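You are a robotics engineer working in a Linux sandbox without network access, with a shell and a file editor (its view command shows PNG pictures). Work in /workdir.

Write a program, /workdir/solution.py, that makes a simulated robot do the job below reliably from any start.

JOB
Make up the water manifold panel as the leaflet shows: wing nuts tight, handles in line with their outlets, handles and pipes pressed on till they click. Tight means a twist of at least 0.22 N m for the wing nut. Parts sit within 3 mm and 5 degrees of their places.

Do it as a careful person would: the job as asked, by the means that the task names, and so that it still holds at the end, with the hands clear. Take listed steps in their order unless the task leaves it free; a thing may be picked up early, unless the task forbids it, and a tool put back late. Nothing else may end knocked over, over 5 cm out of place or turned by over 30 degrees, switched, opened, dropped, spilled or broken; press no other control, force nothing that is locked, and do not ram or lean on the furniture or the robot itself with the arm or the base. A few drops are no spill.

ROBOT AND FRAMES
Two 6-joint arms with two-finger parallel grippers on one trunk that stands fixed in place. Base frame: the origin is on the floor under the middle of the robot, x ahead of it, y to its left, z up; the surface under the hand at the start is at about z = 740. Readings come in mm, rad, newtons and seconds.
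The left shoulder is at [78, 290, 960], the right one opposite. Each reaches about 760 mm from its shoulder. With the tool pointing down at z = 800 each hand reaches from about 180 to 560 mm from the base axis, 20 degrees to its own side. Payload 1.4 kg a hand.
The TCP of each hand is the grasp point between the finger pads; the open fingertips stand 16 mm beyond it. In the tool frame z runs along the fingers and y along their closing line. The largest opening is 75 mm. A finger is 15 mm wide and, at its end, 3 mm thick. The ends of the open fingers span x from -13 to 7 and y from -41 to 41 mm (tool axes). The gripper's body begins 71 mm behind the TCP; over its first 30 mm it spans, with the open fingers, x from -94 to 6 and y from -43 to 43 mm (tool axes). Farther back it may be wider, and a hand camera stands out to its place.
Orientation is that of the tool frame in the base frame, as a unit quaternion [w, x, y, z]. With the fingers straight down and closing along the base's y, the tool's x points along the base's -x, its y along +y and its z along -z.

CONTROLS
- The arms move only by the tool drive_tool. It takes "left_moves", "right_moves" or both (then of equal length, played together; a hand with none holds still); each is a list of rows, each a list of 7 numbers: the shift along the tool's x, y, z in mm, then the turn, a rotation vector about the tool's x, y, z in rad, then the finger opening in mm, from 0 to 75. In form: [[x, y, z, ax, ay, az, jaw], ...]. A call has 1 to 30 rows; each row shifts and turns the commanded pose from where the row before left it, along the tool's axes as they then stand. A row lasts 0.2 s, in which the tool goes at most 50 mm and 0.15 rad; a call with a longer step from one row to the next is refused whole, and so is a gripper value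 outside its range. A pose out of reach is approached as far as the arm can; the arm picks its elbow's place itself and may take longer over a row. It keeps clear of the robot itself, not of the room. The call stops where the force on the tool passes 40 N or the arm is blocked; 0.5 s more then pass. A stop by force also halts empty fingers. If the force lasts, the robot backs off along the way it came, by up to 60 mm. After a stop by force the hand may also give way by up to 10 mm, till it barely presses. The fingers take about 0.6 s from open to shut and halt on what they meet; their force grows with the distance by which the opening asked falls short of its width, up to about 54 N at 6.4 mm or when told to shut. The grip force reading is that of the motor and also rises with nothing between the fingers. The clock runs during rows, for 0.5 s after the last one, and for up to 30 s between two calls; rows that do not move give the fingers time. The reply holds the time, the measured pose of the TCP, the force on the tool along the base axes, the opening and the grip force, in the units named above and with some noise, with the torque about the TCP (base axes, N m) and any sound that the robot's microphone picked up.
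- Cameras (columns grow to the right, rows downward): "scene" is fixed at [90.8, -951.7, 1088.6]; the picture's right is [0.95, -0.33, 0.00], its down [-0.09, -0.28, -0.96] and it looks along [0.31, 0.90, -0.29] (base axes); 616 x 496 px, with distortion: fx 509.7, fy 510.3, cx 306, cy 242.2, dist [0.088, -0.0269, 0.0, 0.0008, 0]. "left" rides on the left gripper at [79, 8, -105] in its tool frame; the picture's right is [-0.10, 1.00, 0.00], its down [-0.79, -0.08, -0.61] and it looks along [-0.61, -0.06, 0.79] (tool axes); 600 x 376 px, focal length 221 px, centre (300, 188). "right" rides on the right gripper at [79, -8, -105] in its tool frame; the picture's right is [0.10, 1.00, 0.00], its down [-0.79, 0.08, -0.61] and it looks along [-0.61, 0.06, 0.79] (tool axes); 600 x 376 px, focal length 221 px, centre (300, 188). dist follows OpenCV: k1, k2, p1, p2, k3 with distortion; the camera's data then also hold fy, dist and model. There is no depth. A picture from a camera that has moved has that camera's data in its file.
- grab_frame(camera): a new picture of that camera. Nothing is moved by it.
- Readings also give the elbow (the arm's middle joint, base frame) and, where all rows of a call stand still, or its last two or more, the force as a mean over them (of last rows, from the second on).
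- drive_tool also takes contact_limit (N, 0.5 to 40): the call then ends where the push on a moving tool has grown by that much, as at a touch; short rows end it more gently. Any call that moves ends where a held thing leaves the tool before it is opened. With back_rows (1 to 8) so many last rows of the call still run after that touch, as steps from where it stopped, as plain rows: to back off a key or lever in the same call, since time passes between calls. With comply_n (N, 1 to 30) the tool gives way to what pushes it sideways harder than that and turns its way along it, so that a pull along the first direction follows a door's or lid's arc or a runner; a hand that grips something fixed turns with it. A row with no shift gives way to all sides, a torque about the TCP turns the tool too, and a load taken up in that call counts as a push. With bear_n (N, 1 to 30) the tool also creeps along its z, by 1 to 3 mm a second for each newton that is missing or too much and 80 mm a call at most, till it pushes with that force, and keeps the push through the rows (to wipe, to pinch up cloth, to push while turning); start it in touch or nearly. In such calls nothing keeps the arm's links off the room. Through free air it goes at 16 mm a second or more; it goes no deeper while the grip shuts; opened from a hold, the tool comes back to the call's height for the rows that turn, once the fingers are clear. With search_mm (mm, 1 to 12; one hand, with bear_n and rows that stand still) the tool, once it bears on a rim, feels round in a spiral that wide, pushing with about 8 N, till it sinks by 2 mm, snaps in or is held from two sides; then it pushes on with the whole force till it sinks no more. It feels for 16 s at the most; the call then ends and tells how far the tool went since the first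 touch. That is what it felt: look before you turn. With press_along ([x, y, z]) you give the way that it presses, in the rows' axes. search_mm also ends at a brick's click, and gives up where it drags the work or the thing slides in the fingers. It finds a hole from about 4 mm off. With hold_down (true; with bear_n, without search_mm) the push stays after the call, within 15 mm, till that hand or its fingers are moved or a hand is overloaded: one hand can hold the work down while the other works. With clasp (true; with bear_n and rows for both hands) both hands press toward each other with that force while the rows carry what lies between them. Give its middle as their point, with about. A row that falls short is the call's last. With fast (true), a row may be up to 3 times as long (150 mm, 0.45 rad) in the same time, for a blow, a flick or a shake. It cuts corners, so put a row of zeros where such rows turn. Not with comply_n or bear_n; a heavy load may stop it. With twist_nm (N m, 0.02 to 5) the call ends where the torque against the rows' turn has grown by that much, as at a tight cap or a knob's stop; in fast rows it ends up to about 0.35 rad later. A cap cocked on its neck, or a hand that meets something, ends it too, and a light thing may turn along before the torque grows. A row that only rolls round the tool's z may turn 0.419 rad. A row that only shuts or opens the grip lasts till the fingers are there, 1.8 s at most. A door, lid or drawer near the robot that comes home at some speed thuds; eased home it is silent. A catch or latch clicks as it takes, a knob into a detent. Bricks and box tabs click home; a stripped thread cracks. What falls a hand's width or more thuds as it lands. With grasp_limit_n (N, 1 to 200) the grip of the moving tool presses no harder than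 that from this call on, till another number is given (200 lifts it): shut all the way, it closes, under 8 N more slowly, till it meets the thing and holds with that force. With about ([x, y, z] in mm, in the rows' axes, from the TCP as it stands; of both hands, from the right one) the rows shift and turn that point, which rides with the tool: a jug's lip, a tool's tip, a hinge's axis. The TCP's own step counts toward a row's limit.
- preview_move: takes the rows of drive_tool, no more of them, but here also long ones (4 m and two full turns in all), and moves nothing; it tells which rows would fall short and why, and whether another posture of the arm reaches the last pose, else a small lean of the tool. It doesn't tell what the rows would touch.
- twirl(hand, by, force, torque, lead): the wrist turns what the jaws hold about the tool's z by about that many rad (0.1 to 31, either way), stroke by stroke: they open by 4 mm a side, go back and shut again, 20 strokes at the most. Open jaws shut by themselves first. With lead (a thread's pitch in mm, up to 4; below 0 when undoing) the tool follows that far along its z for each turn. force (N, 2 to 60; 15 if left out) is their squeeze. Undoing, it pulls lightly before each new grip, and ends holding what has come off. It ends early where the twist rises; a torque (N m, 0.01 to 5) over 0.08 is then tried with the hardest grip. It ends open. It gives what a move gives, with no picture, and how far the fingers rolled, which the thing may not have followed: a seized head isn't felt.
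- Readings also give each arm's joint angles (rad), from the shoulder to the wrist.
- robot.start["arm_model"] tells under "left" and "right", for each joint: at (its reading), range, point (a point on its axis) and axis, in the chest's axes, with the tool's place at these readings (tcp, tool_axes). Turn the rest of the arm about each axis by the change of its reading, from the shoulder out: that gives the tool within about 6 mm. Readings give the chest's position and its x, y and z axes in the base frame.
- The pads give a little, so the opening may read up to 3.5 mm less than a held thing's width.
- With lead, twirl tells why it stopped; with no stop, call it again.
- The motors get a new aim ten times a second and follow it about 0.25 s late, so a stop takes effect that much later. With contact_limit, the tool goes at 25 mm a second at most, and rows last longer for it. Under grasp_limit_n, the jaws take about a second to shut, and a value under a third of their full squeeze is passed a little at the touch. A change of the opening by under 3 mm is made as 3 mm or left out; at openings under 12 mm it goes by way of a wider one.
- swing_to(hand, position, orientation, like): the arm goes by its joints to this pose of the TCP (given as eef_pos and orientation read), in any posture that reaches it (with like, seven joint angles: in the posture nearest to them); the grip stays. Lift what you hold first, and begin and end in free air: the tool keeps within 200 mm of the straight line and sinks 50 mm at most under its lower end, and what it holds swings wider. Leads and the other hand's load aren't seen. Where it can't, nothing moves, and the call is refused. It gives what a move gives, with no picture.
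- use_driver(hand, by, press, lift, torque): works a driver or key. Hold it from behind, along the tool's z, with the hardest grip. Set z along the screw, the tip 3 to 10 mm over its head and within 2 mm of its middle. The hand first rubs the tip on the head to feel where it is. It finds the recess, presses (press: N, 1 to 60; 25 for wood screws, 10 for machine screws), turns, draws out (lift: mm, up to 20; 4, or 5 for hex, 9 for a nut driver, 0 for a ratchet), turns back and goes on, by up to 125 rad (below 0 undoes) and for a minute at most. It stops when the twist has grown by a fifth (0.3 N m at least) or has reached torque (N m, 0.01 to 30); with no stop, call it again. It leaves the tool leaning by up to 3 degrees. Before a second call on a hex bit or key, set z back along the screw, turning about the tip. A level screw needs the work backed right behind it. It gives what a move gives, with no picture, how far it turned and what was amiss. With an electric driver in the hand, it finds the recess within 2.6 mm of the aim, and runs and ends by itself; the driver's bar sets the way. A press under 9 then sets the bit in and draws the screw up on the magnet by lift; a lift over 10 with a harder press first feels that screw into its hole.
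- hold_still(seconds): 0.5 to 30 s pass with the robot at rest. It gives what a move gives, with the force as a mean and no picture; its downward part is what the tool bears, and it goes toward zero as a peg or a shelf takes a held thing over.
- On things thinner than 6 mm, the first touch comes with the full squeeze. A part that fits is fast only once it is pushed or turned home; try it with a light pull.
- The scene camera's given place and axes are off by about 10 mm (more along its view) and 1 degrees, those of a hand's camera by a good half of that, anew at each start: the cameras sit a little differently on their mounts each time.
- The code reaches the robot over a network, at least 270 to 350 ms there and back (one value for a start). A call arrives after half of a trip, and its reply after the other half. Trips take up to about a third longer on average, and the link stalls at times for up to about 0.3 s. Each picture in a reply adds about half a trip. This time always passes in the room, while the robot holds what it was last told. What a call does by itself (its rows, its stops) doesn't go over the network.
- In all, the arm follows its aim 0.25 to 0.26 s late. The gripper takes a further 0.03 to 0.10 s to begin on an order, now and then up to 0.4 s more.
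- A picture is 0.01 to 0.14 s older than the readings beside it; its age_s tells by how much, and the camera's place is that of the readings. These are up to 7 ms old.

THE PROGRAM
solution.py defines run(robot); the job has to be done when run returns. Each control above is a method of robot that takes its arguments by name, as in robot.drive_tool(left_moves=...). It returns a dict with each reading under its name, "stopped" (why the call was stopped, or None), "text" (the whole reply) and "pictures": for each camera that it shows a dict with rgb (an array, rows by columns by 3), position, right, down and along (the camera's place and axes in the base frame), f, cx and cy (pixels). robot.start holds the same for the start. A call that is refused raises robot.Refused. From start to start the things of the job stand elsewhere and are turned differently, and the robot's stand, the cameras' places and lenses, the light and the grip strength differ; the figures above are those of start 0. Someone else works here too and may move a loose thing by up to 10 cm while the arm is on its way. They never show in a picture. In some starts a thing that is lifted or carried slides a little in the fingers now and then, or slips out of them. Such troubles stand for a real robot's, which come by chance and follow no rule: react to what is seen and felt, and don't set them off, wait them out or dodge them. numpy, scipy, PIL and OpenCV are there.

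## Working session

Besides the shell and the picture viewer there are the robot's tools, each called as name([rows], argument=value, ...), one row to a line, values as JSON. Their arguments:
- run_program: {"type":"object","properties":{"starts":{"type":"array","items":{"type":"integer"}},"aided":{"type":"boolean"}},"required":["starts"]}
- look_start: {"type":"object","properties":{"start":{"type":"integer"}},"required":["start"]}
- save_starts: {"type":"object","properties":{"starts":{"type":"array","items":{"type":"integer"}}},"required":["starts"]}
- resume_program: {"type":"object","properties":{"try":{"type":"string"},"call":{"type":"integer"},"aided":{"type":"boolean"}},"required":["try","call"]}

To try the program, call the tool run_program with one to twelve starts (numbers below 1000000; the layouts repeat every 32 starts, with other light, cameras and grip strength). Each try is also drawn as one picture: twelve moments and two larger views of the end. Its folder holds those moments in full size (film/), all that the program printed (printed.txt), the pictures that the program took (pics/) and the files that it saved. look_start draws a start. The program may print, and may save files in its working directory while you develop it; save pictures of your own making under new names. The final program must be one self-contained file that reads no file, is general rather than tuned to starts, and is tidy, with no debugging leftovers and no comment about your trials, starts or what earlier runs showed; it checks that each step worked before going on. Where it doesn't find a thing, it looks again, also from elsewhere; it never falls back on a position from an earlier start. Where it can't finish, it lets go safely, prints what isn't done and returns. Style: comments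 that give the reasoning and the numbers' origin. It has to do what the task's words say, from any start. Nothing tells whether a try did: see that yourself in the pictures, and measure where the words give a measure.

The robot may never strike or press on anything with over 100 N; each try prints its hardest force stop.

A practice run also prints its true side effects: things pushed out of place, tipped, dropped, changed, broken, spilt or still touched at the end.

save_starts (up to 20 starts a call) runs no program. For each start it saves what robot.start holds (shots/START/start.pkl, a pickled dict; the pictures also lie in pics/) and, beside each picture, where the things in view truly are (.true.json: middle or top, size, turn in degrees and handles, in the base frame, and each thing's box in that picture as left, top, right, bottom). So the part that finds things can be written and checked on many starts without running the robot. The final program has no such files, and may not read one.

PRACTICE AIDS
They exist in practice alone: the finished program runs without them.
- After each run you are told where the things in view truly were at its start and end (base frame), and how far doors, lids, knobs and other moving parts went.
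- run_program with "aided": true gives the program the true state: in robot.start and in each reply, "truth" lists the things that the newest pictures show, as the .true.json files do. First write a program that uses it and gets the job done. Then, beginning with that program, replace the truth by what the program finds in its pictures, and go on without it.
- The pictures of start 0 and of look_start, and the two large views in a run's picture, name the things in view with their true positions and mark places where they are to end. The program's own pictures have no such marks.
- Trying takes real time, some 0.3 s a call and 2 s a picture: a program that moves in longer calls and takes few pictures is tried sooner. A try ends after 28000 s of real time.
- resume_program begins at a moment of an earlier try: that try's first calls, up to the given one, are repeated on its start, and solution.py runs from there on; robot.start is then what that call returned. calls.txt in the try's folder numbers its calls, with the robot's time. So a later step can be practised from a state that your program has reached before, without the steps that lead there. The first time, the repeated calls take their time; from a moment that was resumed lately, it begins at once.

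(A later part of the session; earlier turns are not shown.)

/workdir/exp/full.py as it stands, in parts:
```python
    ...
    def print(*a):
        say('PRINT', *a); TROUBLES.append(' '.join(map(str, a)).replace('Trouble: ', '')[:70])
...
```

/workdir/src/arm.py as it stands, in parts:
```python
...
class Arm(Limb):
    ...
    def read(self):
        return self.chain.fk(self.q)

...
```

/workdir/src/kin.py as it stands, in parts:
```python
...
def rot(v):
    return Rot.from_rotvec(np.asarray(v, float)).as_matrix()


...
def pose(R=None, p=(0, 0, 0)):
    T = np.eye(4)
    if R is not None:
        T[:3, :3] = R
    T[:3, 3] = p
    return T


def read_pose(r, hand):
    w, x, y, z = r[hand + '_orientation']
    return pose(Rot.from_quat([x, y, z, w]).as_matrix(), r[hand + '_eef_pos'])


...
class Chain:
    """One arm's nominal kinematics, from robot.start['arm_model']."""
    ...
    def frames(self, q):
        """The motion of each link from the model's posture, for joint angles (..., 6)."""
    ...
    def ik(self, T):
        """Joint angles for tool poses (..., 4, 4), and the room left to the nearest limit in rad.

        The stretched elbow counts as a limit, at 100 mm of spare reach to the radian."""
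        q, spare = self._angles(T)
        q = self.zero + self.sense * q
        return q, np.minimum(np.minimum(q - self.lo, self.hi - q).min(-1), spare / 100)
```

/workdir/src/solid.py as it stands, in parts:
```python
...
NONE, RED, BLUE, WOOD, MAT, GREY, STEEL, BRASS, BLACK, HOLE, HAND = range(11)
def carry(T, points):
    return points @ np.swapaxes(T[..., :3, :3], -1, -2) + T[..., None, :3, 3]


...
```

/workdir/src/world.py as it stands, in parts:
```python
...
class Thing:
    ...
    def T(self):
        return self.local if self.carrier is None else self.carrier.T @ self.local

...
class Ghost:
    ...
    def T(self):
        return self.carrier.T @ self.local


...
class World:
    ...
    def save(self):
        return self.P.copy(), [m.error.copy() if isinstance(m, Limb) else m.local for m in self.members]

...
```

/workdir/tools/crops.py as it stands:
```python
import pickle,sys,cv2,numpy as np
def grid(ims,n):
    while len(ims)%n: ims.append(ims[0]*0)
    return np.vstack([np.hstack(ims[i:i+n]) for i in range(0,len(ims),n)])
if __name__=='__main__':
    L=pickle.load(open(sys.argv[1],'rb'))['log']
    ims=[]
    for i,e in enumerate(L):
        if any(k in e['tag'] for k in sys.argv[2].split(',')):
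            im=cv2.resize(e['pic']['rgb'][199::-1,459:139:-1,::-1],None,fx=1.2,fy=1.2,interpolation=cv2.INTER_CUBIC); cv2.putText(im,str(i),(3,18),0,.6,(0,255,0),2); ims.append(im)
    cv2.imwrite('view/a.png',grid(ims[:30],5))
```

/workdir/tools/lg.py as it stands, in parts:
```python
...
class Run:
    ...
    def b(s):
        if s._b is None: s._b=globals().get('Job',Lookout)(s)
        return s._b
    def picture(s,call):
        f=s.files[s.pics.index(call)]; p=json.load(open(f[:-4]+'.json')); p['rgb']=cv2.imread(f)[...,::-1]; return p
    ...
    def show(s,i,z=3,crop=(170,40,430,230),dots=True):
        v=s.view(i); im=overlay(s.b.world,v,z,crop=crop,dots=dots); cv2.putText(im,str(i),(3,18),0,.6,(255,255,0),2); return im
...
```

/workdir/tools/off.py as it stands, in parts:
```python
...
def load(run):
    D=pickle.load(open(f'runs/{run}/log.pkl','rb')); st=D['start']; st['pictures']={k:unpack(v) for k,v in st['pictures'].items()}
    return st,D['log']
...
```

View /workdir/view/a.png

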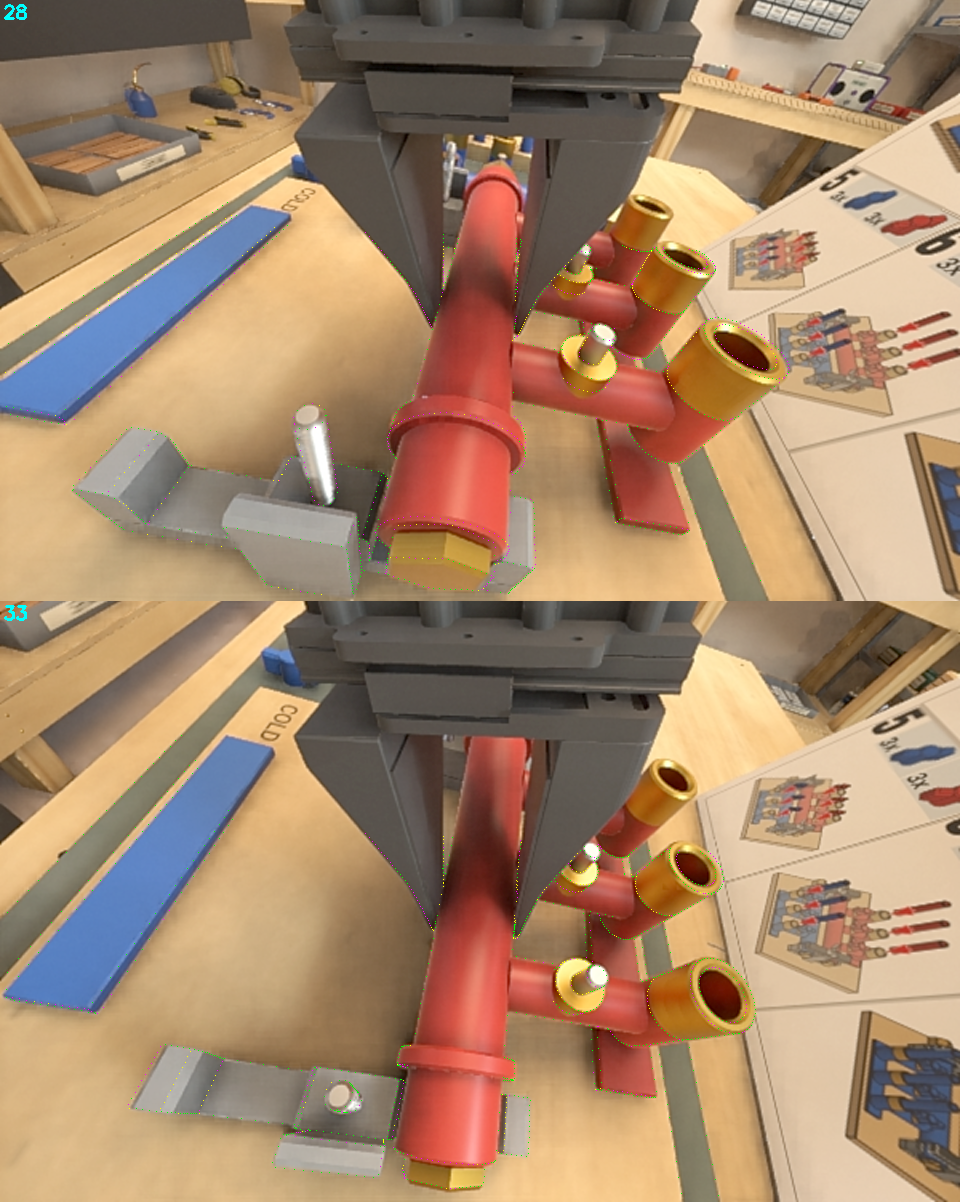

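```bash
cd /workdir; export OMP_NUM_THREADS=1; cat > /tmp/b.py <<'E'
exec(open("/workdir/tools/lg.py").read().split("if __na"+"me")[0])
def jac(ch,q):
    F=np.array(ch.frames(q)); p=np.einsum('jab,jb->ja',F[:,:3,:3],ch.point)+F[:,:3,3]; ax=np.einsum('jab,jb->ja',F[:,:3,:3],ch.axis); T=F[-1]@ch.home
    return np.hstack([np.cross(ax,T[:3,3]-p)/1000,ax])
for s in (0,2,28,16):
    L=pickle.load(open('runs/023_start%d/log.pkl'%s,'rb')); st=L['start']
    for h in ('left','right'):
        ch=Chain(st,h); aim=read_pose(st,h); R=[]
        for n,name,k,out in L['calls']:
            if name!='drive_tool' or h+'_moves' not in k: continue
            rows=np.array(k[h+'_moves'])
            for r in rows: aim=aim@pose(rot(r[3:6]),r[:3])
            q=ch.ik(read_pose(out,h))[0]
            if out['stopped']: aim=read_pose(out,h); continue
            tau=jac(ch,q)@np.r_[out.get(h+'_mean force',out[h+'_force']),out[h+'_ft_torque']]
            R.append(np.r_[n,len(rows),(ch.ik(aim)[0]-q)*1000,tau,out[h+'_opening'],np.linalg.norm(rows[-2:,:3])])
        R=np.array(R)
        if len(R)<20: continue
        np.save('/tmp/lead_%d%s.npy'%(s,h[0]),R)
        lead,tau=R[:,2:8],R[:,8:14]
        first=R[:,0]<(150 if s!=28 else 999)
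        print(s,h[0],len(R),'k',np.array([np.polyfit(lead[first,j],tau[first,j],1)[0]*-1000 for j in range(6)]).round(0),'corr',np.array([np.corrcoef(lead[first,j],tau[first,j])[0,1] for j in range(6)]).round(2),'|tau|90',np.percentile(abs(tau-np.median(tau,0)),90,0).round(2),'med',np.median(tau,0).round(2), '|lead|90',np.percentile(abs(lead[first]),90,0).round(0))
E
python3 /tmp/b.py
```

```text
0 l 181 k [ 30.  52. -90. 126.   8.   5.] corr [-0.15 -0.23  0.35 -0.67 -0.5  -0.23] |tau|90 [1.11 7.66 3.78 2.01 0.6  0.33] med [-0.05 -0.1  -0.26 -0.02 -0.01  0.01] |lead|90 [ 2.  7. 11. 12. 10. 12.]
0 r 622 k [20. 59. -8. 24.  9.  5.] corr [-0.18 -0.35  0.04 -0.17 -0.54 -0.28] |tau|90 [0.58 1.87 2.91 1.97 0.22 0.27] med [-0.05  0.09  0.28  0.17  0.02  0.02] |lead|90 [ 5.  9. 12. 12. 12. 12.]
2 l 43 k [-13. -21. -35.  44.  10.   6.] corr [ 0.08  0.16  0.15 -0.31 -0.39 -0.28] |tau|90 [0.72 1.2  2.42 2.18 0.36 0.37] med [ 0.03  0.08  0.33  0.1  -0.02 -0.02] |lead|90 [ 5.  9. 13. 16. 11. 17.]
2 r 800 k [ 17. -57.  25. -99. -11.   3.] corr [-0.32  0.46 -0.1   0.58  0.37 -0.43] |tau|90 [0.53 1.54 2.39 1.39 0.24 0.2 ] med [-0.04 -0.02 -0.01  0.13  0.02  0.01] |lead|90 [ 4.  5.  8.  9.  5. 10.]
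28 r 67 k [ -2.  73. -46.  68.   7.  14.] corr [ 0.   -0.21  0.21 -0.35 -0.36 -0.38] |tau|90 [1.37 3.17 4.18 3.33 0.33 0.53] med [-0.08  0.75  1.38  0.95 -0.02  0.06] |lead|90 [ 2.  9. 22. 22. 22. 17.]
16 l 52 k [  5.  58. -15.  57.  -3.   9.] corr [-0.05 -0.31  0.06 -0.36  0.16 -0.42] |tau|90 [0.35 1.66 2.34 1.82 0.19 0.3 ] med [0.02 0.21 0.13 0.05 0.02 0.04] |lead|90 [ 5.  9. 11. 11. 10. 12.]
16 r 71 k [  2.  26. -19.  31.   4.   7.] corr [-0.04 -0.16  0.1  -0.23 -0.3  -0.34] |tau|90 [0.29 0.88 2.   1.46 0.15 0.24] med [ 0.01  0.33  0.36  0.28 -0.    0.02] |lead|90 [ 5.  9. 14. 13.  9. 11.]
```

```bash
cd /workdir; export OMP_NUM_THREADS=1; cat > /tmp/c.py <<'E'
import numpy as np
np.set_printoptions(suppress=True, linewidth=200, precision=1)
R=np.load('/tmp/lead_28r.npy')
for r in R[(R[:,0]>=60)&(R[:,0]<=92)]: print(int(r[0]),int(r[1]),r[2:8].round(),r[8:14].round(1))
E
python3 /tmp/c.py; sed -n '598,682p' runs/023_start0/trace.txt | cut -c1-140 | sed 's/^\[[0-9]* [0-9]*s\]//' | head -44
```

```text
61 14 [-1.  6. -4. -5.  9. 10.] [-0.1 -0.4  0.1  0.4 -0.  -0.1]
63 9 [-2. -4.  6. -5. -1. -2.] [-0.5  0.9  2.2  1.9  0.2 -0.1]
65 9 [-1.  6. -7.  3. -1. -2.] [ 0.1 -0.4 -0.3 -0.1 -0.  -0. ]
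66 2 [-1.  6. -7.  3. -3. -2.] [ 0.2 -0.6 -0.5 -0.2  0.  -0. ]
67 9 [  0. -11.  -9.   6.   6.  -3.] [ 0.1  3.1  1.4 -0.2 -0.2  0.1]
69 22 [  0.  -2.  -4. -24.  -4.  -8.] [-0.2  1.7  0.9  0.1  0.1  0. ]
71 9 [  1.  -2.  -3. -16.  -2.  -1.] [-0.4  2.9  3.6  2.6  0.1  0.4]
73 9 [  2.   2.  -9. -10.  12.  -5.] [-0.1  2.6  3.1  2.  -0.1  0.3]
75 9 [  0.  -1.  -1. -11.  10.  -6.] [-0.2  3.4  4.1  2.7  0.   0.5]
77 9 [  2.   5.  -5. -12.  16.  -7.] [-0.2  2.3  3.8  3.  -0.1  0.5]
78 9 [ -0.   4.   4. -22.  10. -11.] [-0.1  0.4  2.8  2.9 -0.2  0.5]
79 9 [ -1.  14.  -6. -17.   5. -11.] [-0.5 -3.2 -1.   0.7  0.2  0.2]
80 9 [  1.  -2. -18.   0.   3.   0.] [-0.2  0.1 -2.6 -3.   0.  -0.5]
82 9 [  0.  -0.   3. -17.  19.  -7.] [-0.2 -2.1 -2.2 -1.4 -0.2 -0.2]
83 9 [ -1.   3.  -5. -10.  15. -13.] [ 0.4 -2.5 -3.2 -2.2 -0.3 -0.2]
84 9 [ -0.   5.   1. -19.  12. -12.] [-0.7  1.2  2.7  2.3 -0.   0.3]
85 9 [  1.  -1. -20.  -1.   6.  -5.] [ 0.1  4.   2.9  1.1 -0.1  0.2]
87 9 [ -0.   8. -16.  -3.  21.  -9.] [ 0.5 -2.8 -3.4 -2.5 -0.4 -0.3]
88 9 [  1.   3.  -8. -11.  19. -16.] [-0.5  3.9  4.9  3.6 -0.   0.6]
89 9 [  1.   8. -10. -11.  14. -16.] [-0.2 -0.6  0.5  0.9 -0.1  0.3]
90 9 [  1.  -2. -11.  -7.  10.  -6.] [ 0.2  3.4  3.   1.6 -0.2  0.2]
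92 9 [  1.  -8.  14. -32.  20. -14.] [-0.1  0.3  0.3  0.3 -0.2  0.1]
 STEP fit_pipe red pipe
 ROUTE red pipe [ 565. -484.  799.] tilt 0 cost 2.5 right w 16 d 0 lean [30. 30.] goal 0 [552. -86. 809.] 1s
     30 {} [546.5, -474.9, 861.1] F [-6.59, 2.65, 0.24] M [-0.06, 0.11, -0.01] o 31.0  ['stops so far: 1, the hardest at 42 N']
  look 202 r pan 0.94 redpip 0.88 true-est [-1.1  1.   0.3] yaw 0 tilt 0
     9 {} [558.0, -478.7, 844.1] F [-8.9, 2.5, 0.8] M [0.02, 0.01, -0.03] o 31.0  ['stops so far: 1, the hardest at 42 N']
  look 203 r redpip 0.79 true-est [-1.2  1.   0.4] yaw 0 tilt 0
     9 {} [564.0, -480.6, 824.5] F [2.9, -1.1, -0.8] M [0.01, 0.06, 0.03] o 31.0  ['stops so far: 1, the hardest at 42 N']
     2 {} [564.0, -480.5, 824.4] F [2.15, -0.99, 0.15] M [0.01, 0.05, -0.03] o 14.8  ['stops so far: 1, the hardest at 42 N']
  grip [-2.6 -0.2 -3.5  0.2  0.4 -0.1] 14.8
     9 {} [565.8, -480.2, 855.9] F [-0.17, -0.18, -3.46] M [-0.02, -0.07, 0.0] o 14.8  ['stops so far: 1, the hardest at 42 N']
  look 204 r redpip 0.92 true-est [-1.4  1.1  0.9] yaw 0 tilt 0
     22 {} [547.9, -81.4, 925.5] F [-4.64, -1.4, 0.31] M [0.02, -0.04, 0.04] o 14.8  ['stops so far: 1, the hardest at 42 N']
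  look 205 r pan 0.97 redpip 0.91 [ 1.6  4.5 46.9] t0.7 y0.9 true-est [-2.2 -0.2  0. ] yaw 31 tilt 1
     9 {} [546.9, -85.6, 907.8] F [-3.0, -1.9, -2.5] M [0.01, 0.0, 0.01] o 14.8  ['stops so far: 1, the hardest at 42 N']
  look 206 r pan 0.83 winnut 0.19 redpip 0.92 [-0.2 -1.7 28.3] t0.6 y-0.2 true-est [-2.1 -0.6  0.6] yaw 30 tilt 1
     9 {} [549.5, -82.8, 906.2] F [-8.8, -4.8, -2.2] M [0.03, -0.07, 0.0] o 14.8  ['stops so far: 1, the hardest at 42 N']
  look 207 r pan 0.86 redhan 0.36 redpip 0.92 [ 4.7  0.7 27.3] t0.6 y-0.1 true-est [-2.3 -0.6  0.7] yaw 30 tilt 1
     9 {} [545.8, -85.5, 902.6] F [-5.3, -1.9, -1.6] M [-0.01, 0.03, -0.06] o 14.8  ['stops so far: 1, the hardest at 42 N']
  look 208 r pan 0.85 winnut 0.05 redpip 0.94 [-1.1 -0.7 22.7] t0.4 y-0.1 true-est [-2.3 -0.4  0.3] yaw 30 tilt 0
     9 {} [548.0, -84.4, 895.7] F [-2.2, -0.9, 0.0] M [0.04, -0.02, 0.03] o 14.8  ['stops so far: 1, the hardest at 42 N']
  down [ 1.3  0.7 16.2] t0.4 y0.0 F [-2.2, -0.9, 0.0]
  look 209 r pan 0.86 winnut 0.10 redpip 0.88 [ 2.4  0.9 16.1] t0.3 y0.1 true-est [-2.1 -0.7  0.9] yaw 30 tilt 0
     9 {} [545.4, -86.5, 902.1] F [1.3, 1.5, -1.6] M [-0.06, 0.03, 0.01] o 14.8  ['stops so far: 1, the hardest at 42 N']
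  look 210 r pan 0.85 winnut 0.12 redpip 0.87 [-1.4 -1.7 21.8] t0.6 y-0.1 true-est [-3.  -0.4  1.1] yaw 30 tilt 0
     9 {} [547.3, -84.9, 897.7] F [-5.2, -3.2, -1.5] M [-0.04, -0.01, -0.01] o 14.8  ['stops so far: 1, the hardest at 42 N']
  down [ 0.8  0.4 17.6] t0.4 y0.1 F [-5.2, -3.2, -1.5]
     9 {} [547.8, -83.7, 894.7] F [5.7, 1.5, 1.4] M [-0.04, -0.01, 0.02] o 14.8  ['stops so far: 1, the hardest at 42 N']
  down [ 1.   1.9 14.5] t0.4 y0.2 F [5.7, 1.5, 1.4]
  look 211 r pan 0.84 winnut 0.18 redpip 0.94 [ 2.4  1.  14.9] t0.4 y0.1 true-est [-3.2 -0.8  1.1] yaw 30 tilt 1
     9 {} [546.1, -83.8, 906.1] F [-3.9, -2.2, -2.1] M [0.02, -0.03, -0.01] o 14.8  ['stops so far: 1, the hardest at 42 N']
  look 212 r pan 0.87 winnut 0.10 redpip 0.93 [ 0.7  0.4 26.1] t0.1 y0.1 true-est [-2.6 -1.4  0.8] yaw 30 tilt 0
     9 {} [547.2, -83.0, 897.9] F [-6.6, -3.2, -1.6] M [0.04, -0.03, -0.03] o 14.8  ['stops so far: 1, the hardest at 42 N']
  down [ 1.6  0.9 17.9] t0.4 y0.1 F [-6.6, -3.2, -1.6]
     9 {} [547.6, -83.2, 893.7] F [2.0, 0.1, 0.0] M [0.0, 0.01, -0.02] o 14.8  ['stops so far: 1, the hardest at 42 N']
  down [ 1.9  0.5 13.7] t0.2 y0.0 F [2.0, 0.1, 0.0]
  look 213 r pan 0.87 winnut 0.14 redpip 0.94 [ 2.5  1.  13.7] t0.3 y0.1 true-est [-3.3 -0.9  1.3] yaw 30 tilt 1
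     9 {} [548.3, -82.7, 907.3] F [-3.5, -1.9, -2.9] M [0.04, -0.09, -0.01] o 14.8  ['stops so far: 1, the hardest at 42 N']
  look 214 r pan 0.85 redpip 0.91 [ 3.   1.4 27.1] t0.3 y0.1 true-est [-2.9 -1.3  0.9] yaw 30 tilt 1
     9 {} [546.2, -83.3, 899.0] F [-7.4, -2.5, -1.0] M [-0.03, -0.03, 0.03] o 14.8  ['stops so far: 1, the hardest at 42 N']
  down [ 0.2  1.  19.3] t0.1 y0.1 F [-7.4, -2.5, -1.0]
     9 {} [547.2, -83.3, 892.0] F [8.3, 3.1, 0.2] M [-0.04, 0.02, -0.02] o 14.8  ['stops so far: 1, the hardest at 42 N']
  down [ 1.5  0.9 12.3] t0.3 y-0.1 F [8.3, 3.1, 0.2]
     2 {} [547.0, -82.8, 891.9] F [1.2, 0.3, -1.7] M [0.03, -0.04, 0.03] o 14.8  ['stops so far: 1, the hardest at 42 N']
  look 215 r pan 0.79 winnut 0.26 redpip 0.88 [ 2.6  1.1 11.8] t0.4 y0.0 true-est [-3.3 -1.   1.2] yaw 30 tilt 1
```

```bash
cd /workdir; sed -n '367,437p' runs/023_start0/trace.txt | grep -v "{}" | cut -c1-150 | sed 's/^\[[0-9]* [0-9]*s\]//' | tail -24; for s in 0 2; do grep -h "pip [01]\.[0-9]* \[" runs/023_start$s/trace.txt | grep " 2[0-9]\.[0-9]\] t" | grep true-est | awk '{print $4,$5}' ORS=' ' >/dev/null; done; grep -h "CHECK\|PRINT\|ROUTE" runs/023_start2/trace.txt | cut -c1-150 | sed 's/^\[[0-9]* [0-9]*s\]//' | head -60
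```

```text
  look 157 r pan 0.99 bluhan 0.79 true-est [ 1.2  1.4 -0.8] yaw -30 tilt 87
  look 158 r pan 0.98 bluhan 0.68 true-est [ 1.2  1.3 -0.8] yaw -30 tilt 87
  grip [-0.9  0.8  0.1  0.4  0.2  0.1] 40.0
  look 159 r pan 0.97 bluhan 0.73 true-est [ 0.6  1.  -1.7] yaw 54 tilt 89
  look 160 r pan 0.77 bluhan 0.79 [ 2.2 -0.2 33.3] t1.1 y-0.5 true-est [-0.2  1.  -0.3] yaw 9 tilt 3
  look 161 r pan 0.74 bluhan 0.66 [ 0.4  0.7 20.8] t0.4 y-0.0 true-est [0.6 1.3 0.2] yaw 9 tilt 2
  look 162 r pan 0.79 bluhan 0.70 [ 0.3  1.  15.2] t0.4 y-0.0 true-est [-0.3  1.   0.9] yaw 9 tilt 2
  down [-1.9  0.9  9.5] t1.0 y-0.3 F [-4.1, -1.4, 6.0]
  down [-2.1  2.   9.3] t1.5 y-0.5 F [-3.7, -6.4, 10.0]
  down [-1.9  2.5  8.8] t2.0 y-0.7 F [-5.9, -8.7, 14.4]
  look 163 r pan 0.78 bluhan 0.68 [ 1.4  2.8 18.6] t0.6 y-0.1 true-est [0.6 1.3 0.4] yaw 9 tilt 2
  down [-0.1  2.9 10.8] t1.2 y-0.2 F [-5.9, 1.2, 1.3]
  down [ 0.8  4.7 10.2] t1.9 y-0.2 F [-4.7, 0.2, 6.5]
  look 164 r pan 0.74 bluhan 0.67 [ 2.7  2.3 17.9] t0.4 y-0.2 true-est [0.3 1.7 0.1] yaw 9 tilt 2
  down [-1.6 -1.4  7.2] t0.4 y-0.3 F [2.0, -1.0, 0.5]
  look 165 r pan 0.77 bluhan 0.61 [-0.6 -0.4  7.4] t0.4 y-0.3 true-est [0.6 1.5 0.6] yaw 9 tilt 2
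  press [-1.7 -1.1  2.8] t0.3 y-0.2 F [-1.69, 0.7, 2.17] lead [-0.   0.5 -0.5] 
  press [-2.4  0.5  0.2] t0.8 y-0.2 F [-0.33, -1.18, 6.3] lead [ 0.7 -1.  -2.9] 
  press [-2.2  1.5 -1. ] t1.8 y-0.5 F [-1.45, -7.22, 15.11] lead [ 0.4 -1.6 -6.6] 
  press [-2.6  1.9 -2.2] t2.8 y-0.9 F [-2.76, -11.95, 22.04] lead [  0.7  -1.7 -10.3] 
  press [-3.1  1.9 -4. ] t3.5 y-1.1 F [-3.42, -14.41, 25.98] lead [  1.1  -1.5 -13.4] snap
  look 166 r pan 0.81 bluhan 0.78 true-est [ 0.1 -0.  -0.1] yaw 7 tilt 0
 CHECK blue handle [-0.2 -0.   0.1] t0.8 y-0.1 true-est [ 0.1 -0.  -0.1] yaw 7 tilt 0
 MARK 11
 PRINT Trouble: the right camera does not find the panel
 PRINT Trouble: the right camera does not find the panel
 ROUTE red handle [ 206. -227.  763.] tilt 0 cost 1.6 right w 39.6 d 10 lean [10. 10.] goal 36 [ 274. -587.  754.] 1s
 ROUTE wing nut [ 207. -299.  762.] tilt 90 cost 5.6 right w 37.6 d 12.5 lean [10. 10.] goal 14 [291. -12. 762.] 1s
 ROUTE hot manifold [ 453. -529.  780.] tilt 3 cost 2.3 right w 20.3 d 8 lean [3. 0.] goal 0 [ 397. -258.  797.] 1s
 CHECK hot manifold [ 0.6  0.3 -0.2] t0.7 y-0.0 true-est [-0.3  0.6 -0.8] yaw 0 tilt 0
 ROUTE cold manifold [410. -35. 780.] tilt 1 cost 1.8 right w 30.4 d 8 lean [10. 10.] goal 0 [ 337. -257.  797.] 1s
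 CHECK cold manifold [-0.2 -1.1  0.5] t0.7 y-0.1 true-est [-0.3 -0.3 -1.2] yaw 0 tilt 0
 ROUTE clamp bar [ 491. -439.  760.] tilt 179 cost 2.0 right w 16 d 11.0 lean [10. 10.] goal 1 [ 367. -350.  812.] 1s
 CHECK clamp bar [ 0.4 -0.7  0.1] t0.5 y0.0 true-est [1.2 0.8 0. ] yaw 0 tilt 0
 ROUTE clamp bar [308.  74. 759.] tilt 0 cost 2.2 right w 16 d 11.0 lean [0. 0.] goal 0 [ 369. -166.  812.] 1s
 CHECK clamp bar [ 0.1  0.3 -0.3] t1.1 y0.5 true-est [-0.8  0.6  0.4] yaw 1 tilt 0
 ROUTE wing nut [253. 111. 762.] tilt 90 cost 5.6 right w 37.6 d 12.5 lean [40. 50.] goal 22 [ 367. -349.  830.] 1s
 CHECK wing nut [-0.1 -0.4 -0.4] t0.7 y1.4 true-est [0.7 0.3 0.6] yaw 62 tilt 0
 ROUTE wing nut [301. -11. 762.] tilt 90 cost 6.1 right w 37.6 d 10.5 lean [30. 60.] goal 4 [ 369. -165.  830.] 1s
 CHECK wing nut [-0.   0.3 -0.1] t1.1 y0.6 true-est [-0.7 -0.2  0.3] yaw -32 tilt 0
 ROUTE red handle [ 302. -494.  763.] tilt 0 cost 0.7 right w 16.0 d 7 lean [0. 0.] goal 0 [ 434. -306.  811.] 1s
 CHECK red handle [-0.   0.4 -0.4] t0.2 y2.2 true-est [ 0.  -0.3  0.4] yaw 0 tilt 0
 ROUTE red handle [ 326. -428.  763.] tilt 1 cost 1.3 right w 16.0 d 7 lean [1. 0.] goal 0 [ 433. -256.  811.] 1s
 CHECK red handle [0.  0.1 0.2] t0.2 y-0.5 true-est [-0.  -0.  -0.1] yaw 0 tilt 0
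 ROUTE red handle [ 274. -587.  763.] tilt 1 cost 1.3 right w 16.0 d 7 lean [ 9. 10.] goal 0 [ 433. -206.  811.] 1s
 CHECK red handle [0.3 0.1 1.1] t0.3 y-0.1 true-est [-0.3 -0.1 -1.1] yaw 0 tilt 0
 ROUTE blue handle [250. -82. 763.] tilt 2 cost 1.1 right w 16.0 d 7 lean [2. 0.] goal 0 [ 300. -306.  811.] 1s
 CHECK blue handle [-0.5 -2.5 -0.1] t0.8 y-1.9 true-est [-0.6  1.4  0.1] yaw 0 tilt 0
 ROUTE blue handle [242.  33. 763.] tilt 0 cost 0.7 right w 16.0 d 7 lean [0. 0.] goal 0 [ 299. -256.  811.] 1s
 CHECK blue handle [-0.1 -0.5 -0.4] t0.1 y0.5 true?
 ROUTE blue handle [241. -22. 763.] tilt 1 cost 0.7 right w 16.0 d 7 lean [1. 0.] goal 0 [ 299. -206.  811.] 1s
 CHECK blue handle [-0.1 -0.4 -0.4] t0.2 y0.7 true-est [ 0.1 -0.6  0.4] yaw 0 tilt 0
 ROUTE red pipe [ 370. -604.  799.] tilt 0 cost 1.3 right w 16 d 0 lean [0. 0.] goal 0 [ 474. -306.  809.] 1s
 CHECK red pipe [ 0.2  0.1 -0.1] t0.2 y0.5 true-est [-0.3  0.1  0. ] yaw 62 tilt 0
 ROUTE red pipe [ 491. -605.  799.] tilt 0 cost 1.8 right w 16 d 0 lean [10. 10.] goal 1 [ 474. -206.  809.] 1s
 CHECK red pipe [0.4 0.1 0.3] t0.2 y-0.1 true-est [-0.4 -0.3 -0.3] yaw -88 tilt 0
 ROUTE red pipe [ 431. -604.  799.] tilt 0 cost 1.4 right w 16 d 0 lean [0. 0.] goal 0 [ 475. -256.  809.] 1s
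 CHECK red pipe [-0.1 -0.4  0.3] t0.6 y-0.4 true-est [-0.1 -0.  -0.3] yaw 31 tilt 0
 ROUTE blue pipe [375.  88. 799.] tilt 0 cost 1.4 right w 16 d 0 lean [0. 0.] goal 2 [ 259. -206.  809.] 1s
 CHECK blue pipe [ 0.3 -0.1  0.5] t0.6 y0.1 true?
 ROUTE blue pipe [436.  88. 799.] tilt 1 cost 2.2 right w 16 d 0 lean [20. 20.] goal 1 [ 259. -257.  809.] 1s
 CHECK blue pipe [-0.   0.   0.8] t0.6 y-0.1 true?
 ROUTE blue pipe [496.  87. 799.] tilt 0 cost 3.3 right w 16 d 9 lean [30. 30.] goal 0 [ 258. -307.  809.] 1s
 PRINT Trouble: the blue pipe does not go onto its seat
 ROUTE blue pipe [288.  28. 799.] tilt 0 cost 1.1 right w 16 d 9 lean [0. 0.] goal 0 [ 259. -307.  809.] 1s
 CHECK blue pipe [-0.  -0.3  0.3] t0.4 y-0.1 true-est [ 0.1  0.6 -0.3] yaw 77 tilt 0
 PRINT The panel is made up.
 PRINT calls 1176 secs 4152 cpu 344
```

```bash
cd /workdir; export OMP_NUM_THREADS=1; grep -v "{}" runs/023_start16/trace.txt | cut -c1-170 | sed 's/^\[[0-9]* [0-9]*s\]//' | awk '/STEP fit_bar/{c++} c>=2' | head -34; grep -v "search" runs/023_start2/trace.txt | cut -c1-150 | head -24
```

```text
 STEP fit_bar clamp bar
 ROUTE clamp bar [ 335. -425.  760.] tilt 179 cost 2.0 right w 16 d 11.0 lean [11. 10.] goal 0 [ 396. -185.  812.] 1s
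  look 53 r clabar 0.76 true-est [-0.9  0.8 -0. ] yaw -90 tilt 0
  look 54 r clabar 0.78 true-est [-0.9  0.9  0.2] yaw -90 tilt 0
  grip [ 0.1  0.7  0.3  0.2  0.  -0.2] 15.4
  look 55 r clabar 0.92 true-est [-0.9  1.   0.5] yaw -90 tilt 0
 PRINT Trouble: the clamp bar slipped out of the fingers
 STEP fit_bar clamp bar
  look 56 r clabar 0.10 
  look 57 r pan 0.82 clabar 0.07 
  search clamp bar [ 389. -402.  762.] -> [ 398. -417.  769.] tilt 82 0.27
  search clamp bar [ 357. -453.  762.] -> [ 355. -464.  773.] tilt 90 0.71
  look 58 r pan 0.77 
  look 59 r  
  search clamp bar [ 355. -464.  773.] -> [ 356. -466.  771.] tilt 86 0.60
 PRINT Trouble: I find no way to grip the clamp bar and put it in place
 STEP fit_bar clamp bar
  look 60 r  
  look 61 r pan 0.70 
  search clamp bar [ 356. -466.  771.] -> [ 356. -464.  771.] tilt 88 0.62
 PRINT Trouble: I find no way to grip the clamp bar and put it in place
 STEP fit_bar clamp bar
  look 62 r pan 0.79 
  look 63 r  
  search clamp bar [ 356. -464.  771.] -> [ 355. -464.  771.] tilt 98 0.60
 PRINT Trouble: I find no way to grip the clamp bar and put it in place
 STEP fit_bar clamp bar
  look 64 r  
  look 65 r pan 0.86 
  search clamp bar [ 355. -464.  771.] -> [ 355. -465.  771.] tilt 88 0.64
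 PRINT Trouble: I find no way to grip the clamp bar and put it in place
 STEP fit_bar clamp bar
  look 66 r pan 0.77 
  look 67 r  
[0 9s] STEP <lambda> tray
[3 16s]  look 0 l pan 0.93 
[5 20s]  look 1 l pan 0.80 
[8 25s]  look 2 l pan 0.79 
[10 28s]  look 3 l pan 0.88 
[14 34s]  look 4 l pan 0.92 
[16 37s]  look 5 l pan 0.92 
[18 40s]  look 6 l pan 0.49 
[20 44s]  look 7 l pan 0.79 
[22 47s]  look 8 l pan 0.83 
[25 53s]  look 9 l pan 0.91 
[59 103s] PRINT Trouble: the right camera does not find the panel
[59 103s] STEP <lambda> tray
[63 112s]  look 10 l pan 0.80 
[65 117s]  look 11 l pan 0.80 
[68 124s]  look 12 l pan 0.78 
[70 130s]  look 13 l pan 0.85 
[72 136s]  look 14 l pan 0.90 
[74 140s]  look 15 l pan 0.93 
[76 143s]  look 16 l  
[78 147s]  look 17 l pan 0.95 
[80 151s]  look 18 l pan 0.83 
[82 156s]  look 19 l pan 0.85 
[116 210s] PRINT Trouble: the right camera does not find the panel
```

```bash
cd /workdir; export OMP_NUM_THREADS=1; cat > /tmp/a.py <<'E'
exec(open("/workdir/tools/lg.py").read().split("if __na"+"me")[0])
r=Run('023_start16'); ims=[r.show(i,z=1,crop=(0,0,600,376)) for i in (58,61)]
r=Run('023_start2/../023_start2'); ims+=[r.picture(c)['rgb'][::-1,::-1,::-1].copy() for c in [c for c in r.pics if 26<c<60][:4]]
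cv2.imwrite('view/a.png',grid(ims,2))
E
python3 /tmp/a.py
```

```text
(no output)
```

View /workdir/view/a.png

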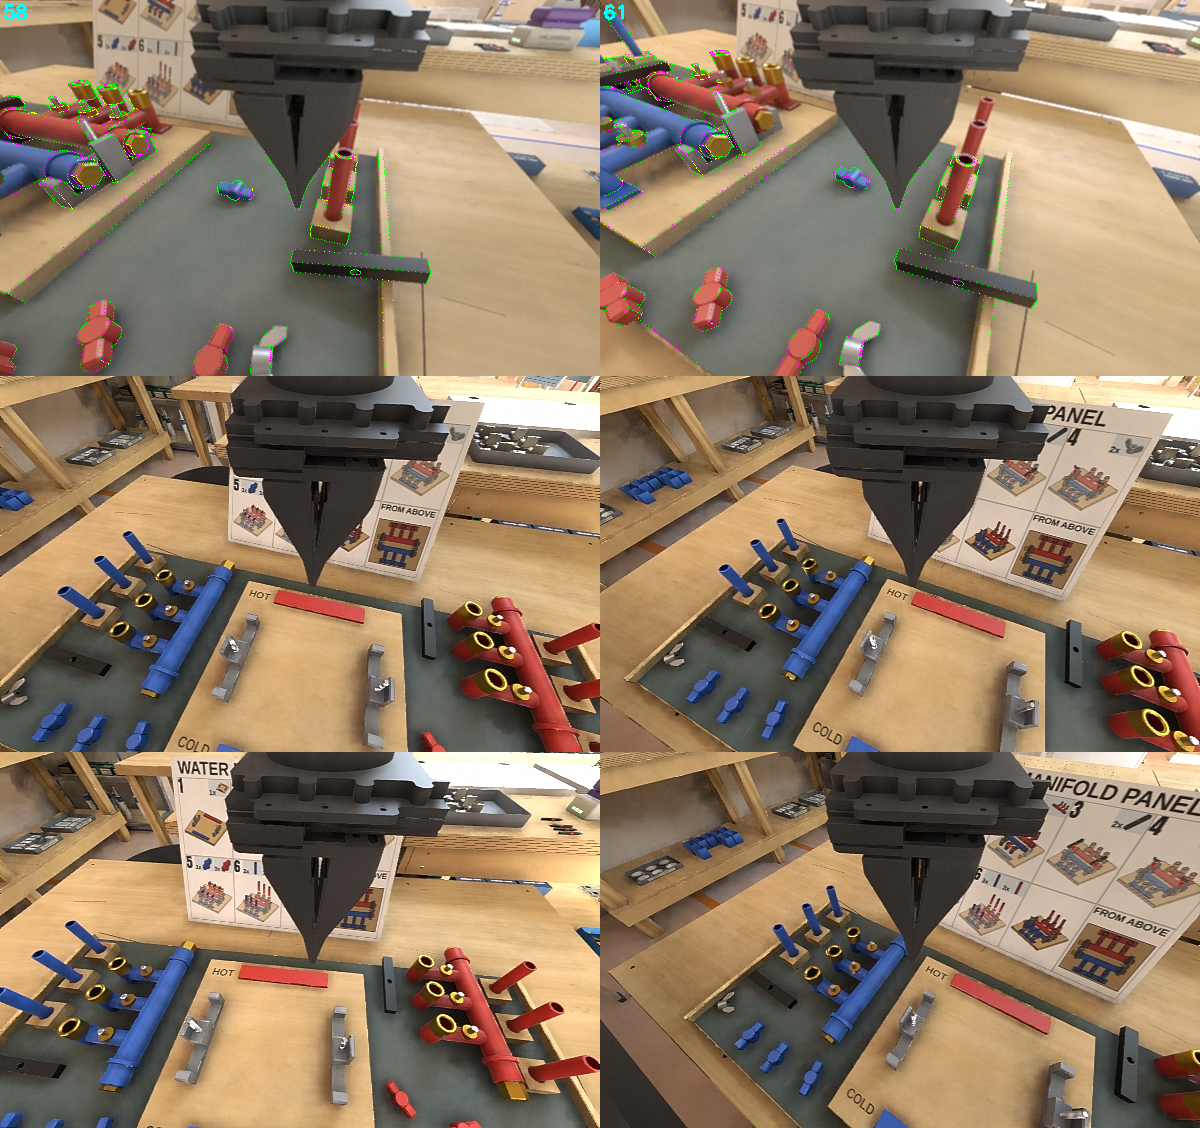

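```bash
cd /workdir; export OMP_NUM_THREADS=1
cat > /tmp/b.py <<'E'
exec(open("/workdir/tools/lg.py").read().split("if __na"+"me")[0])
def jac(ch,q,off=np.zeros(3)):
    F=np.array(ch.frames(q)); p=np.einsum('jab,jb->ja',F[:,:3,:3],ch.point)+F[:,:3,3]; ax=np.einsum('jab,jb->ja',F[:,:3,:3],ch.axis); T=F[-1]@ch.home
    return np.hstack([np.cross(ax,carry(T,off[None])[0]-p)/1000,ax])
SAG=[];PR=[]
for s in (0,2,28,16):
    r=Run('023_start%d/../023_start%d'%(s,s)); L=r.L; st=L['start']; b=r.b; V=L['views']; vc=np.array([v['call'] for v in V])
    for hi,h in enumerate(('left','right')):
        ch=Chain(st,h); aim=read_pose(st,h); R=[]; last=None; stop=0
        for n,name,k,out in L['calls']:
            if name!='drive_tool' or h+'_moves' not in k: continue
            rows=np.array(k[h+'_moves'])
            for x in rows: aim=aim@pose(rot(x[3:6]),x[:3])
            q=ch.ik(read_pose(out,h))[0]
            if out['stopped']: stop=2
            if stop: aim=read_pose(out,h); stop-=1; R.append(np.r_[n,-1,np.zeros(6)]); continue
            lead=(ch.ik(aim)[0]-q)*1000
            v=V[max(np.searchsorted(vc,n)-1,0)]['m']; held=v[3*hi]['held'] if 'held' in v[3*hi] else None
            F=np.array(out.get(h+'_mean force',out[h+'_force']))
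            tremor=len(rows)==9 and abs(rows[-1,3:6]).max()>.004
            if held is not None and rows[-1,6]==0:
                part=b.world.members[held[1]]; loc=v[held[1]]['local']
                if 'manifold' in part.name and tremor and (n+1 in vc):
                    side=1 if part.colour==RED else -1
                    SAG.append(np.r_[lead,jac(ch,q,carry(loc,np.array([[side*25.,0,0]]))[0])[:,2]*9.81,jac(ch,q,np.zeros(3))[:,2]*9.81])
                if len(rows)==4 and F[2]>8: PR.append(np.r_[s,lead,jac(ch,q)@np.r_[F,0,0,0],jac(ch,q)@np.r_[F,out[h+'_ft_torque']],F])
            elif tremor and rows[-1,6]>0: R.append(np.r_[n,1,lead])
        R=np.array(R)
        if len(R)<15: continue
        print(s,h,'stops at',R[R[:,1]<0,0][::2])
        G=R[R[:,1]>0]
        for part in np.array_split(G,max(len(G)//22,1)): print('  ',int(part[0,0]),part[:,2:].mean(0).round(1),part[:,2:].std(0).round(1))
S=np.array(SAG); print(len(S))
for j in range(6): c=S[:,6+j]@S[:,j]/max(S[:,6+j]@S[:,6+j],1e-9); print('J',j+1,'mrad per kg-Nm %.2f'%c,'rms torque/kg %.2f'%np.sqrt((S[:,6+j]**2).mean()),'rms lead %.1f resid %.1f'%(np.sqrt((S[:,j]**2).mean()),(S[:,j]-c*S[:,6+j]).std()))
P=np.array(PR); print(len(P))
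for j in range(6): print('J',j+1,[('k %.0f r %.2f'%(-1000*(P[:,o+j]@P[:,o+j])/(P[:,o+j]@P[:,1+j]),np.corrcoef(P[:,o+j],P[:,1+j])[0,1])) for o in (7,13)],'rms lead %.0f'%np.sqrt((P[:,1+j]**2).mean()))
np.save('/tmp/PR.npy',P)
E
python3 /tmp/b.py
```

```text
0 left stops at [623.]
   125 [-1.4 -6.1 -9.1  5.4 -9.1 -4.4] [9.9 6.  8.9 9.9 5.1 8.6]
0 right stops at [181. 250. 432. 456.]
   55 [ -0.3   4.9 -11.2   4.6  -0.1  15.1] [ 3.6  6.5 14.   9.3  2.   8.1]
   493 [-11.4  -9.2  18.7  -7.3  -3.7  13.6] [ 6.8  9.6 23.2 11.2  5.2  5.6]
2 right stops at [484. 539. 563. 596. 620. 720.]
   180 [-1.5  0.4 -4.5  3.5 -0.1 -3.4] [1.3 3.4 5.5 3.3 2.5 2. ]
   463 [-1.8  0.3 -0.9 -1.6 -0.5 15.3] [ 4.1 10.5 18.6 10.   3.4  7.4]
   768 [-9.9 -1.1 -9.   6.5 -0.3 21.7] [ 6.2 37.7 72.7 37.8  4.2  5.6]
34
J 1 mrad per kg-Nm 0.00 rms torque/kg 0.00 rms lead 2.6 resid 2.6
J 2 mrad per kg-Nm -0.31 rms torque/kg 4.34 rms lead 4.0 resid 3.8
J 3 mrad per kg-Nm 4.26 rms torque/kg 2.50 rms lead 13.3 resid 8.0
J 4 mrad per kg-Nm 11.77 rms torque/kg 0.46 rms lead 10.4 resid 7.4
J 5 mrad per kg-Nm 23.01 rms torque/kg 0.38 rms lead 9.6 resid 3.9
J 6 mrad per kg-Nm 50.32 rms torque/kg 0.05 rms lead 4.8 resid 3.6
84
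J 1 ['k 190 r -0.62', 'k 196 r -0.62'] rms lead 13
J 2 ['k 885 r -0.72', 'k 870 r -0.71'] rms lead 17
J 3 ['k 278 r -0.18', 'k 265 r -0.21'] rms lead 22
J 4 ['k 452 r -0.61', 'k 205 r -0.50'] rms lead 27
J 5 ['k 36 r -0.94', 'k 22 r -0.92'] rms lead 24
J 6 ['k 11 r -0.67', 'k 16 r -0.70'] rms lead 31
```

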